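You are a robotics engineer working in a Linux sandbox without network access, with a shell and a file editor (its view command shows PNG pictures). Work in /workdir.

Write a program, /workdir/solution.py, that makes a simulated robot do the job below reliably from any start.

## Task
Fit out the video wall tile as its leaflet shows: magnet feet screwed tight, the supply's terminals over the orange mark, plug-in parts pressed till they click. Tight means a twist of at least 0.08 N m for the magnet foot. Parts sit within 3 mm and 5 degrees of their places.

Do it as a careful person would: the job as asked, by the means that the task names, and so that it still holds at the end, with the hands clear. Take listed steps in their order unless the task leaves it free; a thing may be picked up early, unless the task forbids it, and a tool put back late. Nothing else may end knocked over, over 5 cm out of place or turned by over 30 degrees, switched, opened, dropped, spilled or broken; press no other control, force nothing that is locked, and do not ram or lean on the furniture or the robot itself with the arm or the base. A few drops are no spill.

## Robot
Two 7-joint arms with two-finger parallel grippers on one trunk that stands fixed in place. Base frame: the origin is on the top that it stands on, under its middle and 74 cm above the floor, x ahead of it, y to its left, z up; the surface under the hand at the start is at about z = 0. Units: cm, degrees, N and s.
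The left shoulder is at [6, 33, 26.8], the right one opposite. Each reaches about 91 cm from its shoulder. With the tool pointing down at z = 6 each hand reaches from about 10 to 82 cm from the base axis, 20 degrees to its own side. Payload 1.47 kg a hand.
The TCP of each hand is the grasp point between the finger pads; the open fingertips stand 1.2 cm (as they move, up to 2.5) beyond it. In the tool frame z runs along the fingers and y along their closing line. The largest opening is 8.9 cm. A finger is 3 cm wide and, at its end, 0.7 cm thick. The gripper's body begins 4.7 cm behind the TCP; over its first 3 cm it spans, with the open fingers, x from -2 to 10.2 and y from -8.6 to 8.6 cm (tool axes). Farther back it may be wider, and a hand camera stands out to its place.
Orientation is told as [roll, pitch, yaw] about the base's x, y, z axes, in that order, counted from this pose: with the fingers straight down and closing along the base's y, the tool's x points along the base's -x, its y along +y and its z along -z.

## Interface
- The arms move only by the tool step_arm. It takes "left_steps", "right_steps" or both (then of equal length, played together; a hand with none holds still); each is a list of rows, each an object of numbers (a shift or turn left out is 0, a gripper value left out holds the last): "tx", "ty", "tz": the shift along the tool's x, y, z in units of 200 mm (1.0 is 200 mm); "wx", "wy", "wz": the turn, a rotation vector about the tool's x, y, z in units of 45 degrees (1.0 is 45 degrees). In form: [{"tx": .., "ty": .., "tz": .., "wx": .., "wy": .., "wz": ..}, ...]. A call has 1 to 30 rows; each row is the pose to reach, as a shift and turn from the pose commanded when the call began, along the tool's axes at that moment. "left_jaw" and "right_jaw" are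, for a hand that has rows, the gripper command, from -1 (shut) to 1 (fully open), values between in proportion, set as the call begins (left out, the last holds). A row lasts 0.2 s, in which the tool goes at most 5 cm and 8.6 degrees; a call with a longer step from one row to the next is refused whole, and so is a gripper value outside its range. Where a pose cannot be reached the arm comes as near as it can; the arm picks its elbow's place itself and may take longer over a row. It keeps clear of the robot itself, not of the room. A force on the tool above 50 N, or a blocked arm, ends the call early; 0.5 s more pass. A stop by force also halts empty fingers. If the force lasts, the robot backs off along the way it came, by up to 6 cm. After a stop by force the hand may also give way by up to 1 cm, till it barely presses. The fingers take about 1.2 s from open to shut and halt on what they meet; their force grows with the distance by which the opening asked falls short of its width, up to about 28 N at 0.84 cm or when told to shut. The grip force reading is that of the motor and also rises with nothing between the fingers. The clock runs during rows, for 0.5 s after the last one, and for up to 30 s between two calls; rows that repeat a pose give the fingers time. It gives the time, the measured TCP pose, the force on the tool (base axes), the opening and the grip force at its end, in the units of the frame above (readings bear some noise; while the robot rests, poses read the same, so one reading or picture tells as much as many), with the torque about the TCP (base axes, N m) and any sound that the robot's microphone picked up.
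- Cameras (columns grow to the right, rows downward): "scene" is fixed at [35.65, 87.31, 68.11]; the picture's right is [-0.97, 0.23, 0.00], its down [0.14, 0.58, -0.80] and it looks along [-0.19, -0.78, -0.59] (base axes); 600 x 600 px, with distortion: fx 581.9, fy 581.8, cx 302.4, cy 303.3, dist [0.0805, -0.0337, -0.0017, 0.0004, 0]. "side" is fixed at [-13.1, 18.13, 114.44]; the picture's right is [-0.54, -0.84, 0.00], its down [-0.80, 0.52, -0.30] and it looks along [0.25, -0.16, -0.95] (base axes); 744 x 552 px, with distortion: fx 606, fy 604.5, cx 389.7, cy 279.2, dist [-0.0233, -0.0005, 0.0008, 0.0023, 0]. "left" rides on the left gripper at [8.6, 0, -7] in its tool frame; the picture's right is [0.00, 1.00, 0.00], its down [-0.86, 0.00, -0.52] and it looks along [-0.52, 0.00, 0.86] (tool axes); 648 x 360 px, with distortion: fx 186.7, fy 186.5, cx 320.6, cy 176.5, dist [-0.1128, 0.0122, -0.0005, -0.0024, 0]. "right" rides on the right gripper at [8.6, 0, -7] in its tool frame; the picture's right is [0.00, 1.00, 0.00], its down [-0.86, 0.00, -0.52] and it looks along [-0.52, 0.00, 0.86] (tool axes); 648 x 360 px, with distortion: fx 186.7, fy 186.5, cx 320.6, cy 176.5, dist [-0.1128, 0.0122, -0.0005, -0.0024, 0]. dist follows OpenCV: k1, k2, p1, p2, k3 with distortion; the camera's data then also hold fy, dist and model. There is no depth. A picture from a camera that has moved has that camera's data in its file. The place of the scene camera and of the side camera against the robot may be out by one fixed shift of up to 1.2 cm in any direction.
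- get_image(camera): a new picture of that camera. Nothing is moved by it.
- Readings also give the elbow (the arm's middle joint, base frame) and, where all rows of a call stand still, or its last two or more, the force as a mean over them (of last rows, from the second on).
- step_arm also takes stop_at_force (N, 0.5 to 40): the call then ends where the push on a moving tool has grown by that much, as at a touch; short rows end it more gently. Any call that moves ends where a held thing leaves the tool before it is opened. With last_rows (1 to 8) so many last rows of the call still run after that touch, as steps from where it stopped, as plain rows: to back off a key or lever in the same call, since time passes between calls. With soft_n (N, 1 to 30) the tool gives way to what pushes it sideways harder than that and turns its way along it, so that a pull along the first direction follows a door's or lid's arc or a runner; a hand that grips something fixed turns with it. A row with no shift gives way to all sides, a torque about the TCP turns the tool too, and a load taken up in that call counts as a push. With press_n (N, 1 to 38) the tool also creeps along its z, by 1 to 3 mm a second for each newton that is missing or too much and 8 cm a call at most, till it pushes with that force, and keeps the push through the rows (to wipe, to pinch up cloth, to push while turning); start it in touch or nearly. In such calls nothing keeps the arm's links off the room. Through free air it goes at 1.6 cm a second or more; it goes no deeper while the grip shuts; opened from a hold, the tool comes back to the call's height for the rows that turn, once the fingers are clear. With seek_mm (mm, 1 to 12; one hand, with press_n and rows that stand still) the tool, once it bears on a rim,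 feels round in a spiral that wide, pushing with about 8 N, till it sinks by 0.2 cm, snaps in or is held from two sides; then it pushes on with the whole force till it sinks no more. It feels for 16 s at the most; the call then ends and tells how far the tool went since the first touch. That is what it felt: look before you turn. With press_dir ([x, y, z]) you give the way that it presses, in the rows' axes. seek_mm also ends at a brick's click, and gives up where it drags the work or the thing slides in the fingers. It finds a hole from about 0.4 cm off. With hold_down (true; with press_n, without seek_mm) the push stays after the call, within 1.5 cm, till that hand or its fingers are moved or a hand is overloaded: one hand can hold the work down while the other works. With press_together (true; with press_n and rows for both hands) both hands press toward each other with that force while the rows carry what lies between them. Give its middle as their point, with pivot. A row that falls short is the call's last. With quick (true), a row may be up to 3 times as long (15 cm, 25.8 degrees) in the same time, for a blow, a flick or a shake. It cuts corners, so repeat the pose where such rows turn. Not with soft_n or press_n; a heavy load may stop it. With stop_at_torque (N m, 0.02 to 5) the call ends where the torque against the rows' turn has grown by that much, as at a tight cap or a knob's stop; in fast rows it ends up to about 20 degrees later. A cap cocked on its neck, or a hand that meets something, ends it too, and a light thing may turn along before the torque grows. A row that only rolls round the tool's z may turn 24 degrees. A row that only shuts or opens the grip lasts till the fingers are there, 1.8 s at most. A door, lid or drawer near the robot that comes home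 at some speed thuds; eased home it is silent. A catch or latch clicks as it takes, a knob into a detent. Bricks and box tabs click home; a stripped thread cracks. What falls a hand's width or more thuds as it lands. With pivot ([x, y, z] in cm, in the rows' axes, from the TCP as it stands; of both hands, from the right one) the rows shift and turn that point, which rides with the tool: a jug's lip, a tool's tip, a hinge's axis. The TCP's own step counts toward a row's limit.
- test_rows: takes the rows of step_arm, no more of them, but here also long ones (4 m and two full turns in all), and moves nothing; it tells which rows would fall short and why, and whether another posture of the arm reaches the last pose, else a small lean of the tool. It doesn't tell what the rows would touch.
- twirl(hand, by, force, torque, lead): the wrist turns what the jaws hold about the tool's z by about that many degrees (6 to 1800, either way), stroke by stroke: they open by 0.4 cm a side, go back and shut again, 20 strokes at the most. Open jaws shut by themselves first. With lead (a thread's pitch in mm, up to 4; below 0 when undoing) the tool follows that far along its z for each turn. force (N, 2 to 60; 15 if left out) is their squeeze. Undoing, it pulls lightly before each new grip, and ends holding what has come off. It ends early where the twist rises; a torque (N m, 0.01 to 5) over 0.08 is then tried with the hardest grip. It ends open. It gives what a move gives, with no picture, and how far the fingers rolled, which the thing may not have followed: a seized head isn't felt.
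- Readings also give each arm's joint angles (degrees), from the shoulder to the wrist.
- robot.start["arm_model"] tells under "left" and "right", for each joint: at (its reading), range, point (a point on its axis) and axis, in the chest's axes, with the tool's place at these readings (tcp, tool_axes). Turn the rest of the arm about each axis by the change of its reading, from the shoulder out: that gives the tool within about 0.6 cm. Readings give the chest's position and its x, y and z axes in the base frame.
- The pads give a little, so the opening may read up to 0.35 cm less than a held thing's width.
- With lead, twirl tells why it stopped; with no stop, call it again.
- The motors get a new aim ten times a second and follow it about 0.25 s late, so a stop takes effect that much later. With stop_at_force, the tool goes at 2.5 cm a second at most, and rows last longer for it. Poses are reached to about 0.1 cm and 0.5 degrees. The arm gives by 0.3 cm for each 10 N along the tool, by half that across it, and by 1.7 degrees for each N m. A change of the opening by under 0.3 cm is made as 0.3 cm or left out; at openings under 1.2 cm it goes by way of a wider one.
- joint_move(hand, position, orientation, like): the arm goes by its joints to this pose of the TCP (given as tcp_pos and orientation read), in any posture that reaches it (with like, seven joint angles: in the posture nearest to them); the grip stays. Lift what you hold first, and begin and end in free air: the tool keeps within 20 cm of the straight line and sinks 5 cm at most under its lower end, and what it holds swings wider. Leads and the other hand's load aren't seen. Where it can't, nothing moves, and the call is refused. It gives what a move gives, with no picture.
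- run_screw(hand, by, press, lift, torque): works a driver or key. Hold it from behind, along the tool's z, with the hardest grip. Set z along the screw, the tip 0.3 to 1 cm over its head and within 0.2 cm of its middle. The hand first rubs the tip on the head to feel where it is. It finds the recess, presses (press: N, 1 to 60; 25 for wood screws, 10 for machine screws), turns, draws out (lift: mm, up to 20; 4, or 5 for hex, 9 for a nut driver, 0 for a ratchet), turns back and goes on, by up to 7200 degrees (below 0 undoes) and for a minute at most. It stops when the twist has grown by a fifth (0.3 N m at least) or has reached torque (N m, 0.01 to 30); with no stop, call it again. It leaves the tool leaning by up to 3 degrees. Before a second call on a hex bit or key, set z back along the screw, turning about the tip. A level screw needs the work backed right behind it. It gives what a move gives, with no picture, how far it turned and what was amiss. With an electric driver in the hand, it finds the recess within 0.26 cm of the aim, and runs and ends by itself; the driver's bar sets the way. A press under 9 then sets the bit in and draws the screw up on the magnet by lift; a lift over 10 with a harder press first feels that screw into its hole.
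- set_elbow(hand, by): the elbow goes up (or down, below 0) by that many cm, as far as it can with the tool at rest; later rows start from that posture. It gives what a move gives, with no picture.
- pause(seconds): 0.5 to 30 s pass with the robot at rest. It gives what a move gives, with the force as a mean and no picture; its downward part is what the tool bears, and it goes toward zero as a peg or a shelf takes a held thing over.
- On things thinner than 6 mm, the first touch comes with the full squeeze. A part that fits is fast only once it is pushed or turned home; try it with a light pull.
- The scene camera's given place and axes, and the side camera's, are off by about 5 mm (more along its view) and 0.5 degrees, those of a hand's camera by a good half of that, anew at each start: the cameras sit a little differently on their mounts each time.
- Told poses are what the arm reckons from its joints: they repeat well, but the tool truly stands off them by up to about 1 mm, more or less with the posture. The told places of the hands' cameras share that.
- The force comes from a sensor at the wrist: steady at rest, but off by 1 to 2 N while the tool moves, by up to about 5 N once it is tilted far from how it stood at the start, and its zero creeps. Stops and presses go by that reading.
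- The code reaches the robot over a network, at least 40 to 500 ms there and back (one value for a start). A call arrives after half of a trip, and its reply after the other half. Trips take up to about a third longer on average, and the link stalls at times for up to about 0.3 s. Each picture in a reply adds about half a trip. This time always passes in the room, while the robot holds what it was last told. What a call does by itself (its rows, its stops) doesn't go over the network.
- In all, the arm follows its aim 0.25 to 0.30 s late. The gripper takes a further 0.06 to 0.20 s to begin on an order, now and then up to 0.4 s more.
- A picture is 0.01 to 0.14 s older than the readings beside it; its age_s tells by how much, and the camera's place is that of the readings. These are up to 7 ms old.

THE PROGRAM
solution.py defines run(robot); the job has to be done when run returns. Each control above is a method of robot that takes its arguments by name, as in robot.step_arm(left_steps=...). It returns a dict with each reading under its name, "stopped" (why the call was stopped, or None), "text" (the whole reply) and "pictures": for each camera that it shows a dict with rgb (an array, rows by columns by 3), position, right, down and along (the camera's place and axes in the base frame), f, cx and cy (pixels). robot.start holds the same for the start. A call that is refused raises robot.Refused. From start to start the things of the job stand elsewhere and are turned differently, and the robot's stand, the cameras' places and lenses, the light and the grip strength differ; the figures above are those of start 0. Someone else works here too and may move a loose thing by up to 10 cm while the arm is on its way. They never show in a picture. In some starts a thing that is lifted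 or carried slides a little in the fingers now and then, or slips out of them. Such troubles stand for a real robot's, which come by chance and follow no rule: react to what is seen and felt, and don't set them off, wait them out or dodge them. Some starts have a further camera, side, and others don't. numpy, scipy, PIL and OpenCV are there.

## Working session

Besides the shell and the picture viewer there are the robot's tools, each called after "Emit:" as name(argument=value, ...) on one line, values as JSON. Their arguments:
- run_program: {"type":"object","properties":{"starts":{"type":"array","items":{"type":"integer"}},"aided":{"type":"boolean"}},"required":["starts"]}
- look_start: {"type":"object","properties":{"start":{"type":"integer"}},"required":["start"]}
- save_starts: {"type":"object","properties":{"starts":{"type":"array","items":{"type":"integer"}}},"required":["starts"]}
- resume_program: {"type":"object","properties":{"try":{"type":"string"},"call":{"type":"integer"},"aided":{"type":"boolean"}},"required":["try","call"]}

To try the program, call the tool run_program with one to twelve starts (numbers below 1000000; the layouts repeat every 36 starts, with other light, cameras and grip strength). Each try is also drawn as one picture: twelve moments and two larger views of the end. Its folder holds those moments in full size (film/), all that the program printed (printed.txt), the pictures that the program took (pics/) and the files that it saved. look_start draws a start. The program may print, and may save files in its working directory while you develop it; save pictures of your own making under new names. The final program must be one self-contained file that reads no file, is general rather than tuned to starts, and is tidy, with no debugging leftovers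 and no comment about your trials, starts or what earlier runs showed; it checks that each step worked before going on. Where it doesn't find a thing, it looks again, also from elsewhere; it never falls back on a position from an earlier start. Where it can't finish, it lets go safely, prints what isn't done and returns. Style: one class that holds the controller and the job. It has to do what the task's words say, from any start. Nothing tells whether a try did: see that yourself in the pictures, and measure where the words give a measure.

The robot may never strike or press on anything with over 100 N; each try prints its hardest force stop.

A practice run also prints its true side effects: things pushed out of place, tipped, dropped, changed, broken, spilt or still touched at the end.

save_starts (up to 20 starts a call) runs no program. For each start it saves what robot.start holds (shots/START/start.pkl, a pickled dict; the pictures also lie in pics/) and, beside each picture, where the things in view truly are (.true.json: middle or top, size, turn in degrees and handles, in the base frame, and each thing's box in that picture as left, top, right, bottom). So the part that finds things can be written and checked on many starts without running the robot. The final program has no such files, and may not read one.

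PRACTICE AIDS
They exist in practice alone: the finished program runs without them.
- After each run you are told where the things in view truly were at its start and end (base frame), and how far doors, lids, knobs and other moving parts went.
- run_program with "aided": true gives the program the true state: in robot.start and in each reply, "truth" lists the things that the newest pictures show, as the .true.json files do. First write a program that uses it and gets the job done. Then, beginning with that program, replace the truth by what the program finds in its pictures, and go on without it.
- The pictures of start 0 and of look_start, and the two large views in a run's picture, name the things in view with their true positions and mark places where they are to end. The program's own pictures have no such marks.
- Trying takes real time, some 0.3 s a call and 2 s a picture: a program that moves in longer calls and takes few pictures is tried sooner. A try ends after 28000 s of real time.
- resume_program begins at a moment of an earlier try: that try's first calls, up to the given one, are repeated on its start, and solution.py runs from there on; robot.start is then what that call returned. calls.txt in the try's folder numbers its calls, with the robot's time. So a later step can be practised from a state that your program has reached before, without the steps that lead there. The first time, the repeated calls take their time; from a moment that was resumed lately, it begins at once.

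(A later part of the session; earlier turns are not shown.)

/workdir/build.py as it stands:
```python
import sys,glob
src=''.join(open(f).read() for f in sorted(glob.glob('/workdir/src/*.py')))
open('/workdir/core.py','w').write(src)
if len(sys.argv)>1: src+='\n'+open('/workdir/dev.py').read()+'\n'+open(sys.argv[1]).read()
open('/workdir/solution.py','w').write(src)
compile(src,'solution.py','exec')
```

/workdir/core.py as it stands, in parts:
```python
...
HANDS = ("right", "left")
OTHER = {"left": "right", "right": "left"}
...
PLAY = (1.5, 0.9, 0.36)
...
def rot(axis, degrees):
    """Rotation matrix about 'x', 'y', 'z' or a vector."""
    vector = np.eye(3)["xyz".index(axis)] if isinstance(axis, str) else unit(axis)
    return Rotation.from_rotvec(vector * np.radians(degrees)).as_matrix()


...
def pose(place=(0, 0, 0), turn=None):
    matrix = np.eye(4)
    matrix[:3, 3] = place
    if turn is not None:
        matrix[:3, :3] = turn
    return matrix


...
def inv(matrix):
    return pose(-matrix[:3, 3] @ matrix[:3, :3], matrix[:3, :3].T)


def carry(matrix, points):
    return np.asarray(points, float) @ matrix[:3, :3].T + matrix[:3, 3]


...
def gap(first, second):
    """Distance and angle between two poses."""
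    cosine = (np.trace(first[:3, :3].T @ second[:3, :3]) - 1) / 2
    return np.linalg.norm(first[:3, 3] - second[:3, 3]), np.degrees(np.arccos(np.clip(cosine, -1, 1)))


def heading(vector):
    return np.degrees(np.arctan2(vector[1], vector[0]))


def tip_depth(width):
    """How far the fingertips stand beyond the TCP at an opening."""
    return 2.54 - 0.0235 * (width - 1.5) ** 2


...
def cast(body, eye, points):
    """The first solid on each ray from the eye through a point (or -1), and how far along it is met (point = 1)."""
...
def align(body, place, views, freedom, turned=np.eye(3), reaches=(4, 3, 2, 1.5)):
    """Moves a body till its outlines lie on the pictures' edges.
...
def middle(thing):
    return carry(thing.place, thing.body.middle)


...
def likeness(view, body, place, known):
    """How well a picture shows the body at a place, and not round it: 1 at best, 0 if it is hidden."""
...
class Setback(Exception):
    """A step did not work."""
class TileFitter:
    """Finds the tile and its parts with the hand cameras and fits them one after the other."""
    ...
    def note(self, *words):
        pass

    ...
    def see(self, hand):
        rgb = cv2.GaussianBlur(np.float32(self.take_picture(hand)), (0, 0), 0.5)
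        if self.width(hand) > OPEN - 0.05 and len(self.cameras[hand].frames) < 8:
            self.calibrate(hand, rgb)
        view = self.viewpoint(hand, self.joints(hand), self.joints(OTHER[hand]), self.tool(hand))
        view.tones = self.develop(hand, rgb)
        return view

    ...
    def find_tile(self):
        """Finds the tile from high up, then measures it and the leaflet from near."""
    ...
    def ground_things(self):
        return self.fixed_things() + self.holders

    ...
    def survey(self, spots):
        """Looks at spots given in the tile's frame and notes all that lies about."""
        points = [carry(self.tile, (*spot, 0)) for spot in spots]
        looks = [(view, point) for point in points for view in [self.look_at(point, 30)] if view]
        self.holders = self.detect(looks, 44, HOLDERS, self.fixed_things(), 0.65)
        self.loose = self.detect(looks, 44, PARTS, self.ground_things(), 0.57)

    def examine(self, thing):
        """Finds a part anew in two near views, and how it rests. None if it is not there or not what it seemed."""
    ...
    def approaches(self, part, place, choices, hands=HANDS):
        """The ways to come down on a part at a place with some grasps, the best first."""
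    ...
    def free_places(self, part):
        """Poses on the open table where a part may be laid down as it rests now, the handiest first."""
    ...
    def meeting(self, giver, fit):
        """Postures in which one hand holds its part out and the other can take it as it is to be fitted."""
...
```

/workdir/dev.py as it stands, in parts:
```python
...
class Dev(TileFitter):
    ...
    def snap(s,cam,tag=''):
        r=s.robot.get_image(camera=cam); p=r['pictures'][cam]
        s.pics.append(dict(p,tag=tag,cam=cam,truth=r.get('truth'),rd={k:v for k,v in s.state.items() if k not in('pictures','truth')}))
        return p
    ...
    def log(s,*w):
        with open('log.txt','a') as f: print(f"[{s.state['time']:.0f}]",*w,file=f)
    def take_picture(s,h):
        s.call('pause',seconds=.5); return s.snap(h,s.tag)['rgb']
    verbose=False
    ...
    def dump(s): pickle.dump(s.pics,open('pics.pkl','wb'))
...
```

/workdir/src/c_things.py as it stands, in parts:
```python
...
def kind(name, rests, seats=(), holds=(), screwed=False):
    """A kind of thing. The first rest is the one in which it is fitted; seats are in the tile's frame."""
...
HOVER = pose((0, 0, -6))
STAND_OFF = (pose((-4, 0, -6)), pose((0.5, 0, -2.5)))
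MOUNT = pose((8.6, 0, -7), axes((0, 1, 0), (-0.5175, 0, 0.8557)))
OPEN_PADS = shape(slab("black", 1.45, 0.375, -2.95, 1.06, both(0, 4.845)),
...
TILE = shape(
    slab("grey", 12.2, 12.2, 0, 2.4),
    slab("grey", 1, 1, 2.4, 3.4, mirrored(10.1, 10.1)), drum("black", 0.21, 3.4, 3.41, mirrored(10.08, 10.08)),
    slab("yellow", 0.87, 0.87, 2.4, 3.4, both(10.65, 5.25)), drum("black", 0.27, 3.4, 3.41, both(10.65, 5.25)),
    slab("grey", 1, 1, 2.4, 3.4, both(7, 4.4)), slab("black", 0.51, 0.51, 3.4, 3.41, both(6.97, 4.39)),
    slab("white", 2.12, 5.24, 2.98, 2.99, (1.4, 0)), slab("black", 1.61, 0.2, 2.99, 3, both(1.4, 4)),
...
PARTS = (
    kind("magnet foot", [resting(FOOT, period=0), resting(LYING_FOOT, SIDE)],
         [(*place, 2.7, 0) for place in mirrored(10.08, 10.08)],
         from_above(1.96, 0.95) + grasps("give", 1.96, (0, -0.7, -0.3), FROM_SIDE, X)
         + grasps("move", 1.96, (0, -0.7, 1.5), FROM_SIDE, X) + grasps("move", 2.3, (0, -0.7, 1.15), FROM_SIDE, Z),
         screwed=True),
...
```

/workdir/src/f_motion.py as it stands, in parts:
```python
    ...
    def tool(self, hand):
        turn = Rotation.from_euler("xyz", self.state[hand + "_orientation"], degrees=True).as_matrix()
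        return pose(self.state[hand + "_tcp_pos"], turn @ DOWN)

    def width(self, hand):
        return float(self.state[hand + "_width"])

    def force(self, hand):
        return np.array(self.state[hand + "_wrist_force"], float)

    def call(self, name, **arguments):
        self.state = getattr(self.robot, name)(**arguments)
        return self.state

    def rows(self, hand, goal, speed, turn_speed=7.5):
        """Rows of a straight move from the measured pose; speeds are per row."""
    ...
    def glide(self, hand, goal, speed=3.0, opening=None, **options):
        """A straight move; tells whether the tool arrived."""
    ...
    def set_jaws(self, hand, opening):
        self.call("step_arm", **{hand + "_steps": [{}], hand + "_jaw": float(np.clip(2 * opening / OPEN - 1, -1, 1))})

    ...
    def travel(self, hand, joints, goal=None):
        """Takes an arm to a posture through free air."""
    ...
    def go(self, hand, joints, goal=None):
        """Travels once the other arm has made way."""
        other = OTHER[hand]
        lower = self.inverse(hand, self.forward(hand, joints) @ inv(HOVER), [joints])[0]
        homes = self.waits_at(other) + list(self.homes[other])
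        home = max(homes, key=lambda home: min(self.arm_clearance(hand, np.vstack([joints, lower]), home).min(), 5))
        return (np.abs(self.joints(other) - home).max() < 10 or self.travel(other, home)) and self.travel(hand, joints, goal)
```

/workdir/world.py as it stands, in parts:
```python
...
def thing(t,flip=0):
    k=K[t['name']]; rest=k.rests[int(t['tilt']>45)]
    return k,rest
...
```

```bash
cd /workdir; cat job.py; cat vt.py; cat show.py; cat world.py
```

```text
def run(robot):
    s=Dev(robot)
    try:
        s.tag='tile'
        if not s.find_tile(): return
        s.tag='survey'
        for v,us in((-36,(-25,-2,21)),(-12,(-25,)),(12,(-25,)),(36,(-25,-2,21))):
            for u in us:
                if s.look_at(carry(s.tile,(u,v,0)),30) is None: print('none',u,v)
        s.tag='cal'
        for h in('left','right'):
            w=None
            for i in range(2): w=s.look_at(carry(s.tile,(-3,0,3)),17,hands=(h,),unlike=w)
    finally:
        s.dump(); pickle.dump((s.tile,{h:(c.mount,c.gain) for h,c in s.cameras.items()}),open('cal.pkl','wb'))
"""dev helpers for vision tests"""
import pickle,sys,glob,time,os
os.system('cd /workdir && python3 -c "import glob;open(\'core.py\',\'w\').write(\'\'.join(open(f).read() for f in sorted(glob.glob(\'src/*.py\'))))"')
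from core import *
import core
from mont import mont
np.set_printoptions(precision=2,suppress=True,linewidth=170)
NOM=pose((8.65,0,-7.1),axes((0,1,0),(-.5175,0,.8557)))
def toolof(rd,h): return pose(rd[h+'_tcp_pos'],Rotation.from_euler('xyz',rd[h+'_orientation'],degrees=True).as_matrix()@DOWN)
def mkview(p,mount=NOM,gain=1.,rd=None,h=None):
    rd=rd or p['rd']; h=h or p['cam']; T=toolof(rd,h)
    rgb=cv2.GaussianBlur(np.float32(p['rgb']),(0,0),.5)*np.float32(gain)
    return Record(rgb=p['rgb'],tones=tone(rgb),camera=T@mount,tool=T,hand=h,width=rd[h+'_width'],focal=np.array([p['f'],p['fy']]),centre=np.array([p['cx'],p['cy']]),lens=p['dist'],size=np.array([648,360]),screens=[(gripper_shape(rd[h+'_width']),T)],balls=np.zeros((0,4)))
def overlay(view,body,place,n=400,reach=2,half=None,edges=True,at=None):
    uv=project(view,carry(place,body.corners)); c=(uv.min(0)+uv.max(0))/2 if at is None else np.array(at); half=half or (uv.max(0)-uv.min(0)).max()/2+6
    k=n/(2*half); M=np.array([[-k,0,n/2+k*c[0]],[0,-k,n/2+k*c[1]]])
    im=cv2.warpAffine(view.rgb[:,:,::-1],M,(n,n),flags=cv2.INTER_CUBIC); im=((im/255)**.75*290).clip(0,255).astype(np.uint8)
    e=find_edges(view,body,place,reach) if edges else None
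    if e:
        px=project(view,carry(place,e.points)); q=px+e.across*e.offset[:,None]
        for a,b,t in zip(px@M[:,:2].T+M[:,2],q@M[:,:2].T+M[:,2],e.trust):
            cv2.circle(im,tuple(np.int32(a*16)),20,(255,0,255),-1,cv2.LINE_AA,4)
            if t>.3: cv2.line(im,tuple(np.int32(a*16)),tuple(np.int32(b*16)),(0,255,0),1,cv2.LINE_AA,4)
    return im
def load(r): return pickle.load(open(glob.glob(f'/workdir/runs/{r}*/pics.pkl')[0],'rb'))
def label(im,t): cv2.putText(im,str(t),(3,14),0,.45,(0,255,255),1,cv2.LINE_AA); return im
def vec(T): return np.r_[T[:3,3],Rotation.from_matrix(T[:3,:3]).as_rotvec(degrees=True)]
from scipy.optimize import least_squares
from scipy.spatial import cKDTree
def bundle(build,x0,sig,obs,reaches=(3,2,1.5,1.5),names=None):
    """build(x)->dict of bodies ; obs(x)->list of (bodykey, place, view). Gauss-Newton on x with prior sig"""
    x=np.array(x0,float); sig=np.array(sig,float)
    for reach in reaches:
        B=build(x); O=obs(x); E=[]
        for k,T,v in O:
            e=find_edges(v,B[k],T,reach)
            if e:
                key=np.c_[B[k].points,B[k].owners]; e.idx=cKDTree(key).query(np.c_[e.points,e.owners])[1]
            E.append(e)
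        def res(x,B2=None):
            B2=B2 or build(x)
            if any(len(B2[k].points)!=len(B[k].points) for k in B): return None
            return np.concatenate([(project(v,carry(T,B2[k].points[e.idx]))*e.across).sum(1)-e.goal for (k,T,v),e in zip(obs(x),E) if e])
        r=res(x); J=[]
        for i in range(len(x)):
            for h in(1e-3,-1e-3):
                d=np.zeros(len(x));d[i]=h; r2=res(x+d)
                if r2 is not None: J.append((r2-r)/h); break
            else: J.append(0*r)
        J=np.array(J).T; w0=np.concatenate([e.trust*e.length for e in E if e])
        for sp in(.6*reach,.4*reach,.3*reach,.3*reach,.3*reach):
            W=J.T*w0/(1+(r/sp)**2); d=-np.linalg.solve(W@J+np.diag(1/sig**2),W@r+(x-x0)/sig**2); x=x+d; r=r+J@d
    print('median res',np.median(abs(r[w0>0])).round(3),'support',np.average(abs(r)<1,weights=w0).round(2))
    return x
def revw(v,mount): return Record(**{**vars(v),'camera':v.tool@mount})
def tw(x): return twist(np.r_[x[:3],np.radians(x[3:6])])
def replay(run,start):
    """a fitter with the run's calibration, and views of all its pictures"""
    from fake import Fake
    d=glob.glob(f'/workdir/runs/{run}_start{start}')[0]; P=pickle.load(open(d+'/pics.pkl','rb')); c=pickle.load(open(d+'/cal.pkl','rb'))
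    k=TileFitter(Fake(start%36)); k.tile=c[0]; k.leaflet=c[0]@pose((15.9,0,0))
    for h in HANDS: k.cameras[h].mount,k.cameras[h].gain=c[1][h]
    V=[]
    for p in P:
        k.state=p['rd']; h=p['cam']; v=k.viewpoint(h,k.joints(h),k.joints(OTHER[h]),k.tool(h))
        v.rgb=np.clip(p['rgb']*k.cameras[h].gain,0,255).astype(np.uint8); v.tones=k.develop(h,cv2.GaussianBlur(np.float32(p['rgb']),(0,0),.5)); v.tag=p['tag']; v.truth=p['truth']; v.rd=p['rd']; V.append(v)
    return k,V
def zoom(v,X,half,n=300):
    X=np.array(X,float); d=unit(X-v.camera[:3,3]); ex=unit(np.cross(d,(0,1,0.01))*-1); ey=np.cross(d,ex)
    a=(np.arange(n)+.5)/n*2*half-half; A,B=np.meshgrid(a,a)
    uv=np.float32(project(v,X+A[...,None]*ex+B[...,None]*ey))
    return cv2.remap(v.rgb,uv[...,0],uv[...,1],cv2.INTER_CUBIC)[:,:,::-1].copy()
def bestviews(V,X,n=2):
    X=np.array(X,float); W=[v for v in V if visible(v,X[None])[0]]
    return sorted(W,key=lambda v:np.linalg.norm(v.camera[:3,3]-X))[:n]
import pickle,sys,cv2,numpy as np
from mont import mont
P=pickle.load(open(sys.argv[1]+'/pics.pkl','rb'))
idx=eval(sys.argv[2]); cols=int(sys.argv[3]); w=int(sys.argv[4])
ims=[]
for i in idx:
    im=P[i]['rgb'][:,:,::-1]
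    if P[i]['cam'] in('left','right'): im=im[::-1,::-1]
    im=im.copy(); cv2.putText(im,f"{i} {P[i]['tag']}",(5,20),0,.6,(0,255,255),1); ims.append(im)
cv2.imwrite('v/a.png',mont(ims,cols,w))
"""truth layouts as things, for offline planning tests"""
from core import *
from lay import layout,tile_xy
from fake import Fake
K={k.name:k for k in PARTS+HOLDERS}
def thing(t,flip=0):
    k=K[t['name']]; rest=k.rests[int(t['tilt']>45)]
    return k,rest
def world(s,flip=0):
    k=TileFitter(Fake(s)); c=tile_xy(s) if s!=29 else (36.5,-49); k.tile=flat(*c,0,0); k.leaflet=k.tile@pose((16.2,0,0))
    L=layout(s); hs={'lock holder':flat(c[0]+7,c[1]+27,0,0),'magnet holder':flat(c[0]-8,c[1]+27,0,0)}
    if s==23: hs['magnet holder']=flat(c[0]-5.6,c[1]+25.4,0,0)
    if s==29: hs['magnet holder']=flat(c[0]-11.2,c[1]+25.6,0,0); hs['lock holder']=flat(c[0]+4.8,c[1]+25.9,0,0)
    if s==9: hs['magnet holder']=flat(c[0]-6.8,c[1]+26.6,0,0)
    for t in L:
        if t['name']=='lock holder': hs[t['name']]=flat(*t['centre'][:2],0,t['yaw']+90)
        elif t['name']=='tile leaflet': k.leaflet=flat(*t['centre'][:2],0,t['yaw']+90)@pose((-9.7,0,0))
        elif t['name'] in K and t['name']!='magnet holder':
            kd,rest=thing(t); yaw=YAW(t)
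            k.loose.append(Record(kind=kd,rest=rest,body=rest.body,place=flat(*t['centre'][:2],max(t['foot_top_z'][0],0),yaw+180*flip)@rest.pose,like=1,t=t))
    k.holders=[Record(kind=K[n],body=K[n].body,place=p) for n,p in hs.items()]
    return k
def YAW(t): return t['yaw']+(90 if t['name'] in('side lock','locating pin') else 0)
```

```bash
cd /workdir && cat > src/j_hand.py <<'EOF'

    # ------------------------------------------------------------------ handling

    def reach(self, way, place):
        """Brings a hand to where it waits before it comes down on a place."""
        if not self.go(way.hand, way.joints, place @ way.pose @ HOVER):
            raise Setback("no free way for the arm")

    def grasp(self, hand, part, grasp, in_hand):
        """Closes in on a part, stopping at a touch, and shuts the fingers on it."""
        start, goal = self.tool(hand), part.place @ inv(in_hand)
        self.glide(hand, goal @ pose((0, 0, max((inv(goal) @ start)[2, 3], -4.5))))
        if self.glide(hand, goal, 0.35, stop_at_force=5):
            opening = self.width(hand)
            self.set_jaws(hand, 0)
            if abs(self.width(hand) - grasp.width + 0.05) < 0.3:
                self.loose = [thing for thing in self.loose if thing is not part]
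                self.held[hand], part.in_hand, part.width = part, in_hand, self.width(hand)
                return
            self.note("width", self.width(hand))
            self.set_jaws(hand, opening)
        self.glide(hand, start)
        raise Setback("the fingers did not get hold of it")

    def let_go(self, hand, opening):
        part, self.held[hand] = self.held[hand], None
        part.place = self.tool(hand) @ part.in_hand
        self.set_jaws(hand, opening)
        self.glide(hand, self.tool(hand) @ HOVER, 1.5)

    def take(self, part, way):
        hand = way.hand
        self.set_jaws(hand, way.opening)
        self.reach(way, part.place)
        view = self.see(hand)
        place = align(part.body, part.place, [view], (0.3, 0.3, 0, 0, 0, 4 if part.rest.period else 0))[0]
        like = likeness(view, part.body, place, self.ground_things())
        self.note("take", hand, way.grasp.use, way.grasp.width, way.opening, gap(place, part.place), like, middle(part))
        if like < 0.45:
            raise Setback("it is no longer where it was")
        part.place = place
        self.grasp(hand, part, way.grasp, inv(way.pose))
        raised = pose((0, 0, 1.5)) @ self.tool(hand)
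        if not (self.glide(hand, raised, 0.4, stop_at_force=12) and self.glide(hand, raised @ pose((0, 0, -5)), 1)):
            raise Setback("it is caught")

    def ways_down(self, hand, place):
        """The ways to bring a held part to a place."""
        part = self.held[hand]
        return self.approaches(part, place, [Record(width=part.width, cost=0, pose=inv(part.in_hand))], [hand])

    def put_down(self, hand, places):
        part = self.held[hand]
        for place in places:
            for way in self.ways_down(hand, place)[:1]:
                self.reach(way, place)
                self.glide(hand, pose((0, 0, 2)) @ place @ way.pose)
                self.glide(hand, pose((0, 0, -0.4)) @ place @ way.pose, 0.15, stop_at_force=3)
                self.let_go(hand, way.opening)
                self.loose.append(part)
                return
        raise Setback("no room to put it down")

    def hand_over(self, giver, fit):
        part, taker = self.held[giver], OTHER[giver]
        self.set_jaws(taker, fit.grasp.width + PLAY[0])
        for option in self.meeting(giver, fit):
            if (self.go(giver, option.giving, option.give)
                    and self.travel(taker, option.taking, option.give @ option.take @ STAND_OFF[0])):
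                break
        else:
            raise Setback("the hands cannot meet")
        waiting, views = self.tool(taker), [self.see(taker)]
        self.glide(taker, option.give @ option.take @ STAND_OFF[1])
        views.append(self.see(taker))
        expected = self.tool(giver) @ part.in_hand
        spin = 0 if len(part.kind.turns) > 2 else 4
        part.place, support = align(part.kind.body, expected, views, (0.3, 0.3, 0.3, 4, 4, spin), expected[:3, :3],
                                    (8, 5, 3, 2, 1.5))
        self.note("meet", gap(part.place, expected), support, (inv(self.tool(giver)) @ part.place)[:3, 3] - part.in_hand[:3, 3])
        given = part.width
        self.grasp(taker, part, fit.grasp, inv(option.take) @ part.in_hand)
        self.held[giver] = None
        self.set_jaws(giver, given + PLAY[1])
        self.glide(giver, self.tool(giver) @ pose((0, 0, -9)), 1.5)
        part.body = part.kind.body

    # ------------------------------------------------------------------ fitting

    def nudge(self, hand, shift):
        """Shifts the pose that a hand is told to keep; under load the hand itself goes less far."""
        step = np.array(shift) @ self.tool(hand)[:3, :3] / 20
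        return self.call("step_arm", **{hand + "_steps": [dict(zip(("tx", "ty", "tz"), map(float, step)))]})

    def push(self, hand, unloaded, most):
        """Pushes down ever harder, giving way to the sides, till something clicks. Tells whether it did."""
        for _ in range(16):
            felt = self.force(hand) - unloaded
            self.note("   push", self.tool(hand)[:3, 3], felt, self.sounds)
            if "snap" in self.sounds or felt[2] > most - 1.5:
                break
            if self.nudge(hand, (*0.012 * felt[:2], -min(0.03 * (most - felt[2]), 0.2)))["stopped"]:
                break
        return "snap" in self.sounds

    def ease(self, hand, unloaded):
        """Takes the load off a hand."""
        self.nudge(hand, (self.force(hand) - unloaded) * (0.015, 0.015, 0.028))

    def sight(self, hand, seat):
        """Measures the tile and the held part in one picture; gives the tool's pose with the part on its seat."""
        part, view = self.held[hand], self.see(hand)
        place, support = align(part.body, view.tool @ part.in_hand, [view], (0.1, 0.03, 0.15, 0, 2, 0), view.tool[:3, :3])
        self.note("in hand", (inv(view.tool) @ place)[:3, 3] - part.in_hand[:3, 3], gap(place, view.tool @ part.in_hand)[1], support)
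        part.in_hand = inv(view.tool) @ place
        view.screens += [(thing.body, thing.place) for thing in self.fitted] + [(part.body, place)]
        tile, support = align(TILE, self.tile, [view], (0.15, 0.15, 0.05, 0.2, 0.2, 0.5))
        self.note("tile", (tile @ seat)[:3, 3] - (self.tile @ seat)[:3, 3], gap(tile, self.tile)[1], support)
        spot = pose((tile @ seat)[:3, 3], rot("z", heading((tile @ seat)[:3, 0])))
        spot[2, 3] = seat[2, 3]
        return min(spot @ part.kind.turns @ inv(part.in_hand), key=lambda tool: gap(tool, view.tool)[1])

    def install(self, hand, seat):
        part = self.held[hand]
        part.body, ways = part.kind.body, self.ways_down(hand, self.tile @ seat)
        if not ways:
            raise Setback("it cannot be fitted as it is held")
        self.reach(ways[0], self.tile @ seat)
        self.glide(hand, pose((0, 0, 3.5)) @ self.tile @ seat @ ways[0].pose)
        seated = self.sight(hand, seat)
        self.glide(hand, pose((0, 0, 1.5)) @ seated, 1)
        unloaded, self.sounds = self.force(hand), ""
        self.glide(hand, pose((0, 0, -0.3)) @ seated, 0.1, stop_at_force=3)
        height = self.tool(hand)[2, 3] - seated[2, 3]
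        self.note("touch", height, self.tool(hand)[:2, 3] - seated[:2, 3], self.force(hand) - unloaded, self.sounds)
        if height > 0.6:
            self.call("step_arm", **{hand + "_steps": [{}] * 3}, press_n=9, seek_mm=4)
            self.note("seek", self.tool(hand)[:3, 3] - seated[:3, 3], self.force(hand) - unloaded, self.sounds)
        if part.kind.screwed:
            for _ in range(5):
                reply = self.call("twirl", hand=hand, by=1500, force=15, torque=0.12, lead=0.7)
                if "twist" in (reply["stopped"] or ""):
                    break
            self.note("screwed", self.tool(hand)[:3, 3] - seated[:3, 3])
            clicked = True
        else:
            clicked = self.push(hand, unloaded, 22)
            self.ease(hand, unloaded)
            self.note("pushed", self.tool(hand)[:3, 3] - seated[:3, 3], self.force(hand) - unloaded, self.sounds)
        self.let_go(hand, ways[0].opening)
        part.place = seated @ part.in_hand
        if not clicked:
            self.press_home(hand, part)
        self.fitted.append(part)

    def press_home(self, hand, part):
        top = part.body.corners[:, 2].max() - cast(part.body, (0, 0, 9), np.array([(0, 0, 8)]))[1][0] * 0 
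        top = 9 - cast(part.body, (0, 0, 9), np.array([(0, 0, 8)]))[1][0]
        self.set_jaws(hand, 0)
        home = pose(carry(part.place, (0, 0, top + tip_depth(0))), self.tool(hand)[:3, :3])
        self.glide(hand, pose((0, 0, 1.5)) @ home, 1.5)
        unloaded = self.force(hand)
        self.glide(hand, pose((0, 0, -0.3)) @ home, 0.1, stop_at_force=3)
        self.note("top", self.tool(hand)[:3, 3] - home[:3, 3], self.force(hand) - unloaded)
        clicked = self.push(hand, unloaded, 46)
        self.ease(hand, unloaded)
        self.note("pressed", self.tool(hand)[:3, 3] - home[:3, 3], self.force(hand) - unloaded, self.sounds)
        self.glide(hand, home @ HOVER, 1.5)
        return clicked
EOF
cat > src/k_job.py <<'EOF'

    # ------------------------------------------------------------------ the job

    def fit_one(self, made, seats):
        """Fits a part of a kind to one of the free seats, or brings one nearer to that. Gives the seat that it took."""
        found = sorted((thing for thing in self.loose if thing.kind is made), key=lambda thing: -thing.like)
        if not found:
            self.survey(SPOTS)
            raise Setback("none is to be seen")
        part = self.examine(found[0])
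        if part is None:
            raise Setback("it is not where it seemed to be")
        plan = self.plan(part, seats)
        self.take(part, plan.way)
        if plan.relay is not None:
            self.put_down(plan.way.hand, itertools.chain([plan.relay], self.free_places(part)))
            return None
        if plan.fit.hand != plan.way.hand:
            self.hand_over(plan.way.hand, plan.fit)
        self.install(plan.fit.hand, plan.seat)
        return plan.seat

    def run(self):
        self.find_tile()
        self.survey(SPOTS)
        for made in PARTS:
            seats = made.seats
            for _ in range(4 + 3 * len(seats)):
                try:
                    taken = self.fit_one(made, seats)
                    seats = [seat for seat in seats if seat is not taken]
                except Setback as setback:
                    self.log(f"{made.name}: {setback}")
                    if any(self.held.values()):
                        return
                if not seats:
                    break
            else:
                return
        for hand in HANDS:
            self.travel(hand, self.homes[hand][0])


def run(robot):
    TileFitter(robot).run()
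EOF
python3 - <<'EOF'
import re
p='/workdir/src/c_things.py'; s=open(p).read()
s=s.replace('''MOUNT = pose((8.6''','''# Spots round the tile, in its frame, from which the whole table is seen.
SPOTS = ((-25, -36), (-2, -36), (21, -36), (-25, -12), (-25, 12), (-25, 36), (-2, 36), (21, 36))
MOUNT = pose((8.6''')
open(p,'w').write(s)
p='/workdir/src/f_motion.py'; s=open(p).read()
s=s.replace('''        self.state = getattr(self.robot, name)(**arguments)
        return self.state
''','''        self.state = getattr(self.robot, name)(**arguments)
        self.sounds += str(self.state.get("heard", ""))
        return self.state
''')
open(p,'w').write(s)
p='/workdir/dev.py'; s=open(p).read()
s=s.replace('''    def take_picture''','''    def note(s,*w):
        s.log(*[np.round(x,2) if isinstance(x,(float,np.floating,tuple)) else x for x in w])
    def take_picture''')
s=s.replace('''        s.call('pause',seconds=.5); return s.snap(h,s.tag)['rgb']''','''        import sys
        f=sys._getframe(2); tag=f.f_code.co_name
        if tag=='look_at': tag=f.f_back.f_code.co_name
        s.call('pause',seconds=.5); p=s.snap(h,tag)
        s.pics[-1].update(mount=s.cameras[h].mount,gain=s.cameras[h].gain,tile=s.tile,leaflet=s.leaflet,held={a:(b.kind.name,b.in_hand) for a,b in s.held.items() if b},fitted=[(t.kind.name,t.place) for t in s.fitted],holders=[(t.kind.name,t.place) for t in s.holders])
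        s.log('pic',len(s.pics)-1,tag,h[0])
        return p['rgb']''')
open(p,'w').write(s)
EOF
cat > job.py <<'EOF'
def run(robot):
    s=Dev(robot)
    try: s.run()
    except Exception:
        import traceback; s.log(traceback.format_exc()); print('EXC')
    finally:
        s.dump(); print('fitted',len(s.fitted),'t',s.state['time'])
EOF
python3 build.py job.py && python3 lay.py 2>/dev/null | head -5; cat lay.py | head -30
```

```text
0 16 [('tile leaflet', [57.1, -3.9], -90.0)] []
1 16 [('lock holder', [38.5, 3.0], -90.0)] []
2 16 [('video wall tile', [36.5, -9.0], -90.0)] []
3 16 [('tile leaflet', [62.4, -19.0], -90.0)] []
4 16 [('tile leaflet', [56.7, -10.4], -89.0)] []
import json,glob,pickle,sys,numpy as np,cv2
def layout(s):
    th={}
    for f in glob.glob(f'/workdir/shots/{s}/pics/*.true.json'):
        for t in json.load(open(f))['things']: th[(t['name'],tuple(t['centre']))]=t
    return list(th.values())
if __name__=='__main__':
  from collections import Counter
  C=Counter()
  for s in range(36):
    L=layout(s); parts='power hub magnet_f locating side carrying receiving'
    ex=[(t['name'],t['centre'][:2],t['yaw']) for t in L if t['name'] in('tile leaflet','video wall tile','lock holder','magnet holder') or not any(t['name'].startswith(p.replace('_',' ')) for p in parts.split())]
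    odd=[(t['name'],t['tilt'],t['foot_top_z']) for t in L if (t['name'],t['tilt'],t['foot_top_z'][0]) not in [(n,0,0) for n in('power supply','hub cover','magnet foot','power inlet','power outlet','hub board','receiving card','tile leaflet','lock holder','magnet holder')]+[(n,90,0) for n in('locating pin','side lock','carrying handle')] and t['name']!='video wall tile']
    for t in L: C[(t['name'],tuple(t['size']))]+=1
    print(s,len(L),ex,odd)
  print(C)
def tile_xy(s):
    for t in layout(s):
        c=t['centre']
        if t['name']=='video wall tile': return np.array(c[:2])
        if t['name']=='lock holder': return np.array(c[:2])+[-7,-27]
        if t['name']=='tile leaflet': return np.array([round((c[0]-25.9-31.5)/5)*5+31.5,round((c[1]+4)/5)*5-4])
    return {29:np.array([36.5,-44.]),33:np.array([36.5,1.])}[s]
```

Emit:
run_program(starts=[0])

```text
start 0: the program ran to its end; ended at 1997 s after 911 calls; force stops 2, the hardest at 50 N; side effects: none; picture: runs/014_start0/film.png
truly, at the start (base frame, cm): power supply middle [3.6, -16.5, 1.5], turned 55.0 degrees; hub cover middle [27.8, -31.1, 1.5], turned -95.0 degrees; magnet foot middle [54.5, 21.3, 1.2], turned -119.0 degrees; magnet foot middle [8.3, 16.2, 1.2], turned -174.0 degrees; magnet foot middle [29.8, 23.0, 1.2], turned -123.0 degrees; magnet foot middle [13.2, 16.2, 1.2], turned -156.0 degrees; locating pin middle [17.2, 34.8, 0.7], turned 54.0 degrees; locating pin middle [10.6, 24.3, 0.7], turned -157.0 degrees; side lock middle [46.0, 33.7, 0.8], turned -79.0 degrees; side lock middle [13.2, 1.1, 0.8], turned -3.0 degrees; power inlet middle [39.2, -37.2, 1.4], turned -96.0 degrees; power outlet middle [40.0, -26.7, 1.4], turned 93.0 degrees; carrying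 handle middle [34.1, 34.1, 0.7], turned -15.0 degrees; hub board middle [60.3, -36.9, 0.9], turned -52.0 degrees; receiving card middle [38.5, -48.6, 0.8], turned 37.0 degrees; tile leaflet middle [57.1, -3.9, 13.3], turned -90.0 degrees
truly, at the end (base frame, cm): power supply middle [9.4, -13.8, 1.5], turned 29.0 degrees; hub cover middle [32.9, -4.0, 4.0], turned -90.0 degrees; magnet foot middle [41.6, -14.1, 3.9], turned -93.0 degrees; magnet foot middle [41.6, 6.1, 3.9], turned -45.0 degrees; magnet foot middle [21.4, -14.1, 3.9], turned -89.0 degrees; magnet foot middle [21.4, 6.1, 3.9], turned -164.0 degrees; locating pin middle [42.1, 1.2, 4.1], turned -10.0 degrees; locating pin middle [42.0, -11.1, 3.3], turned 163.0 degrees; side lock middle [31.5, 6.2, 3.7], turned -90.0 degrees; side lock middle [31.5, -14.2, 3.7], turned 89.0 degrees; power inlet middle [21.3, 0.6, 4.0], turned -169.0 degrees; power outlet middle [21.3, -8.6, 4.0], turned 48.0 degrees; carrying handle middle [38.5, -4.0, 4.7], turned 90.0 degrees; hub board middle [32.9, -4.0, 3.4], turned -90.0 degrees; receiving card middle [32.9, -3.9, 4.4], turned -90.0 degrees; narrow led module middle [23.9, 60.0, 6.4], turned -90.0 degrees
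fitted 15 t 1997.5
```

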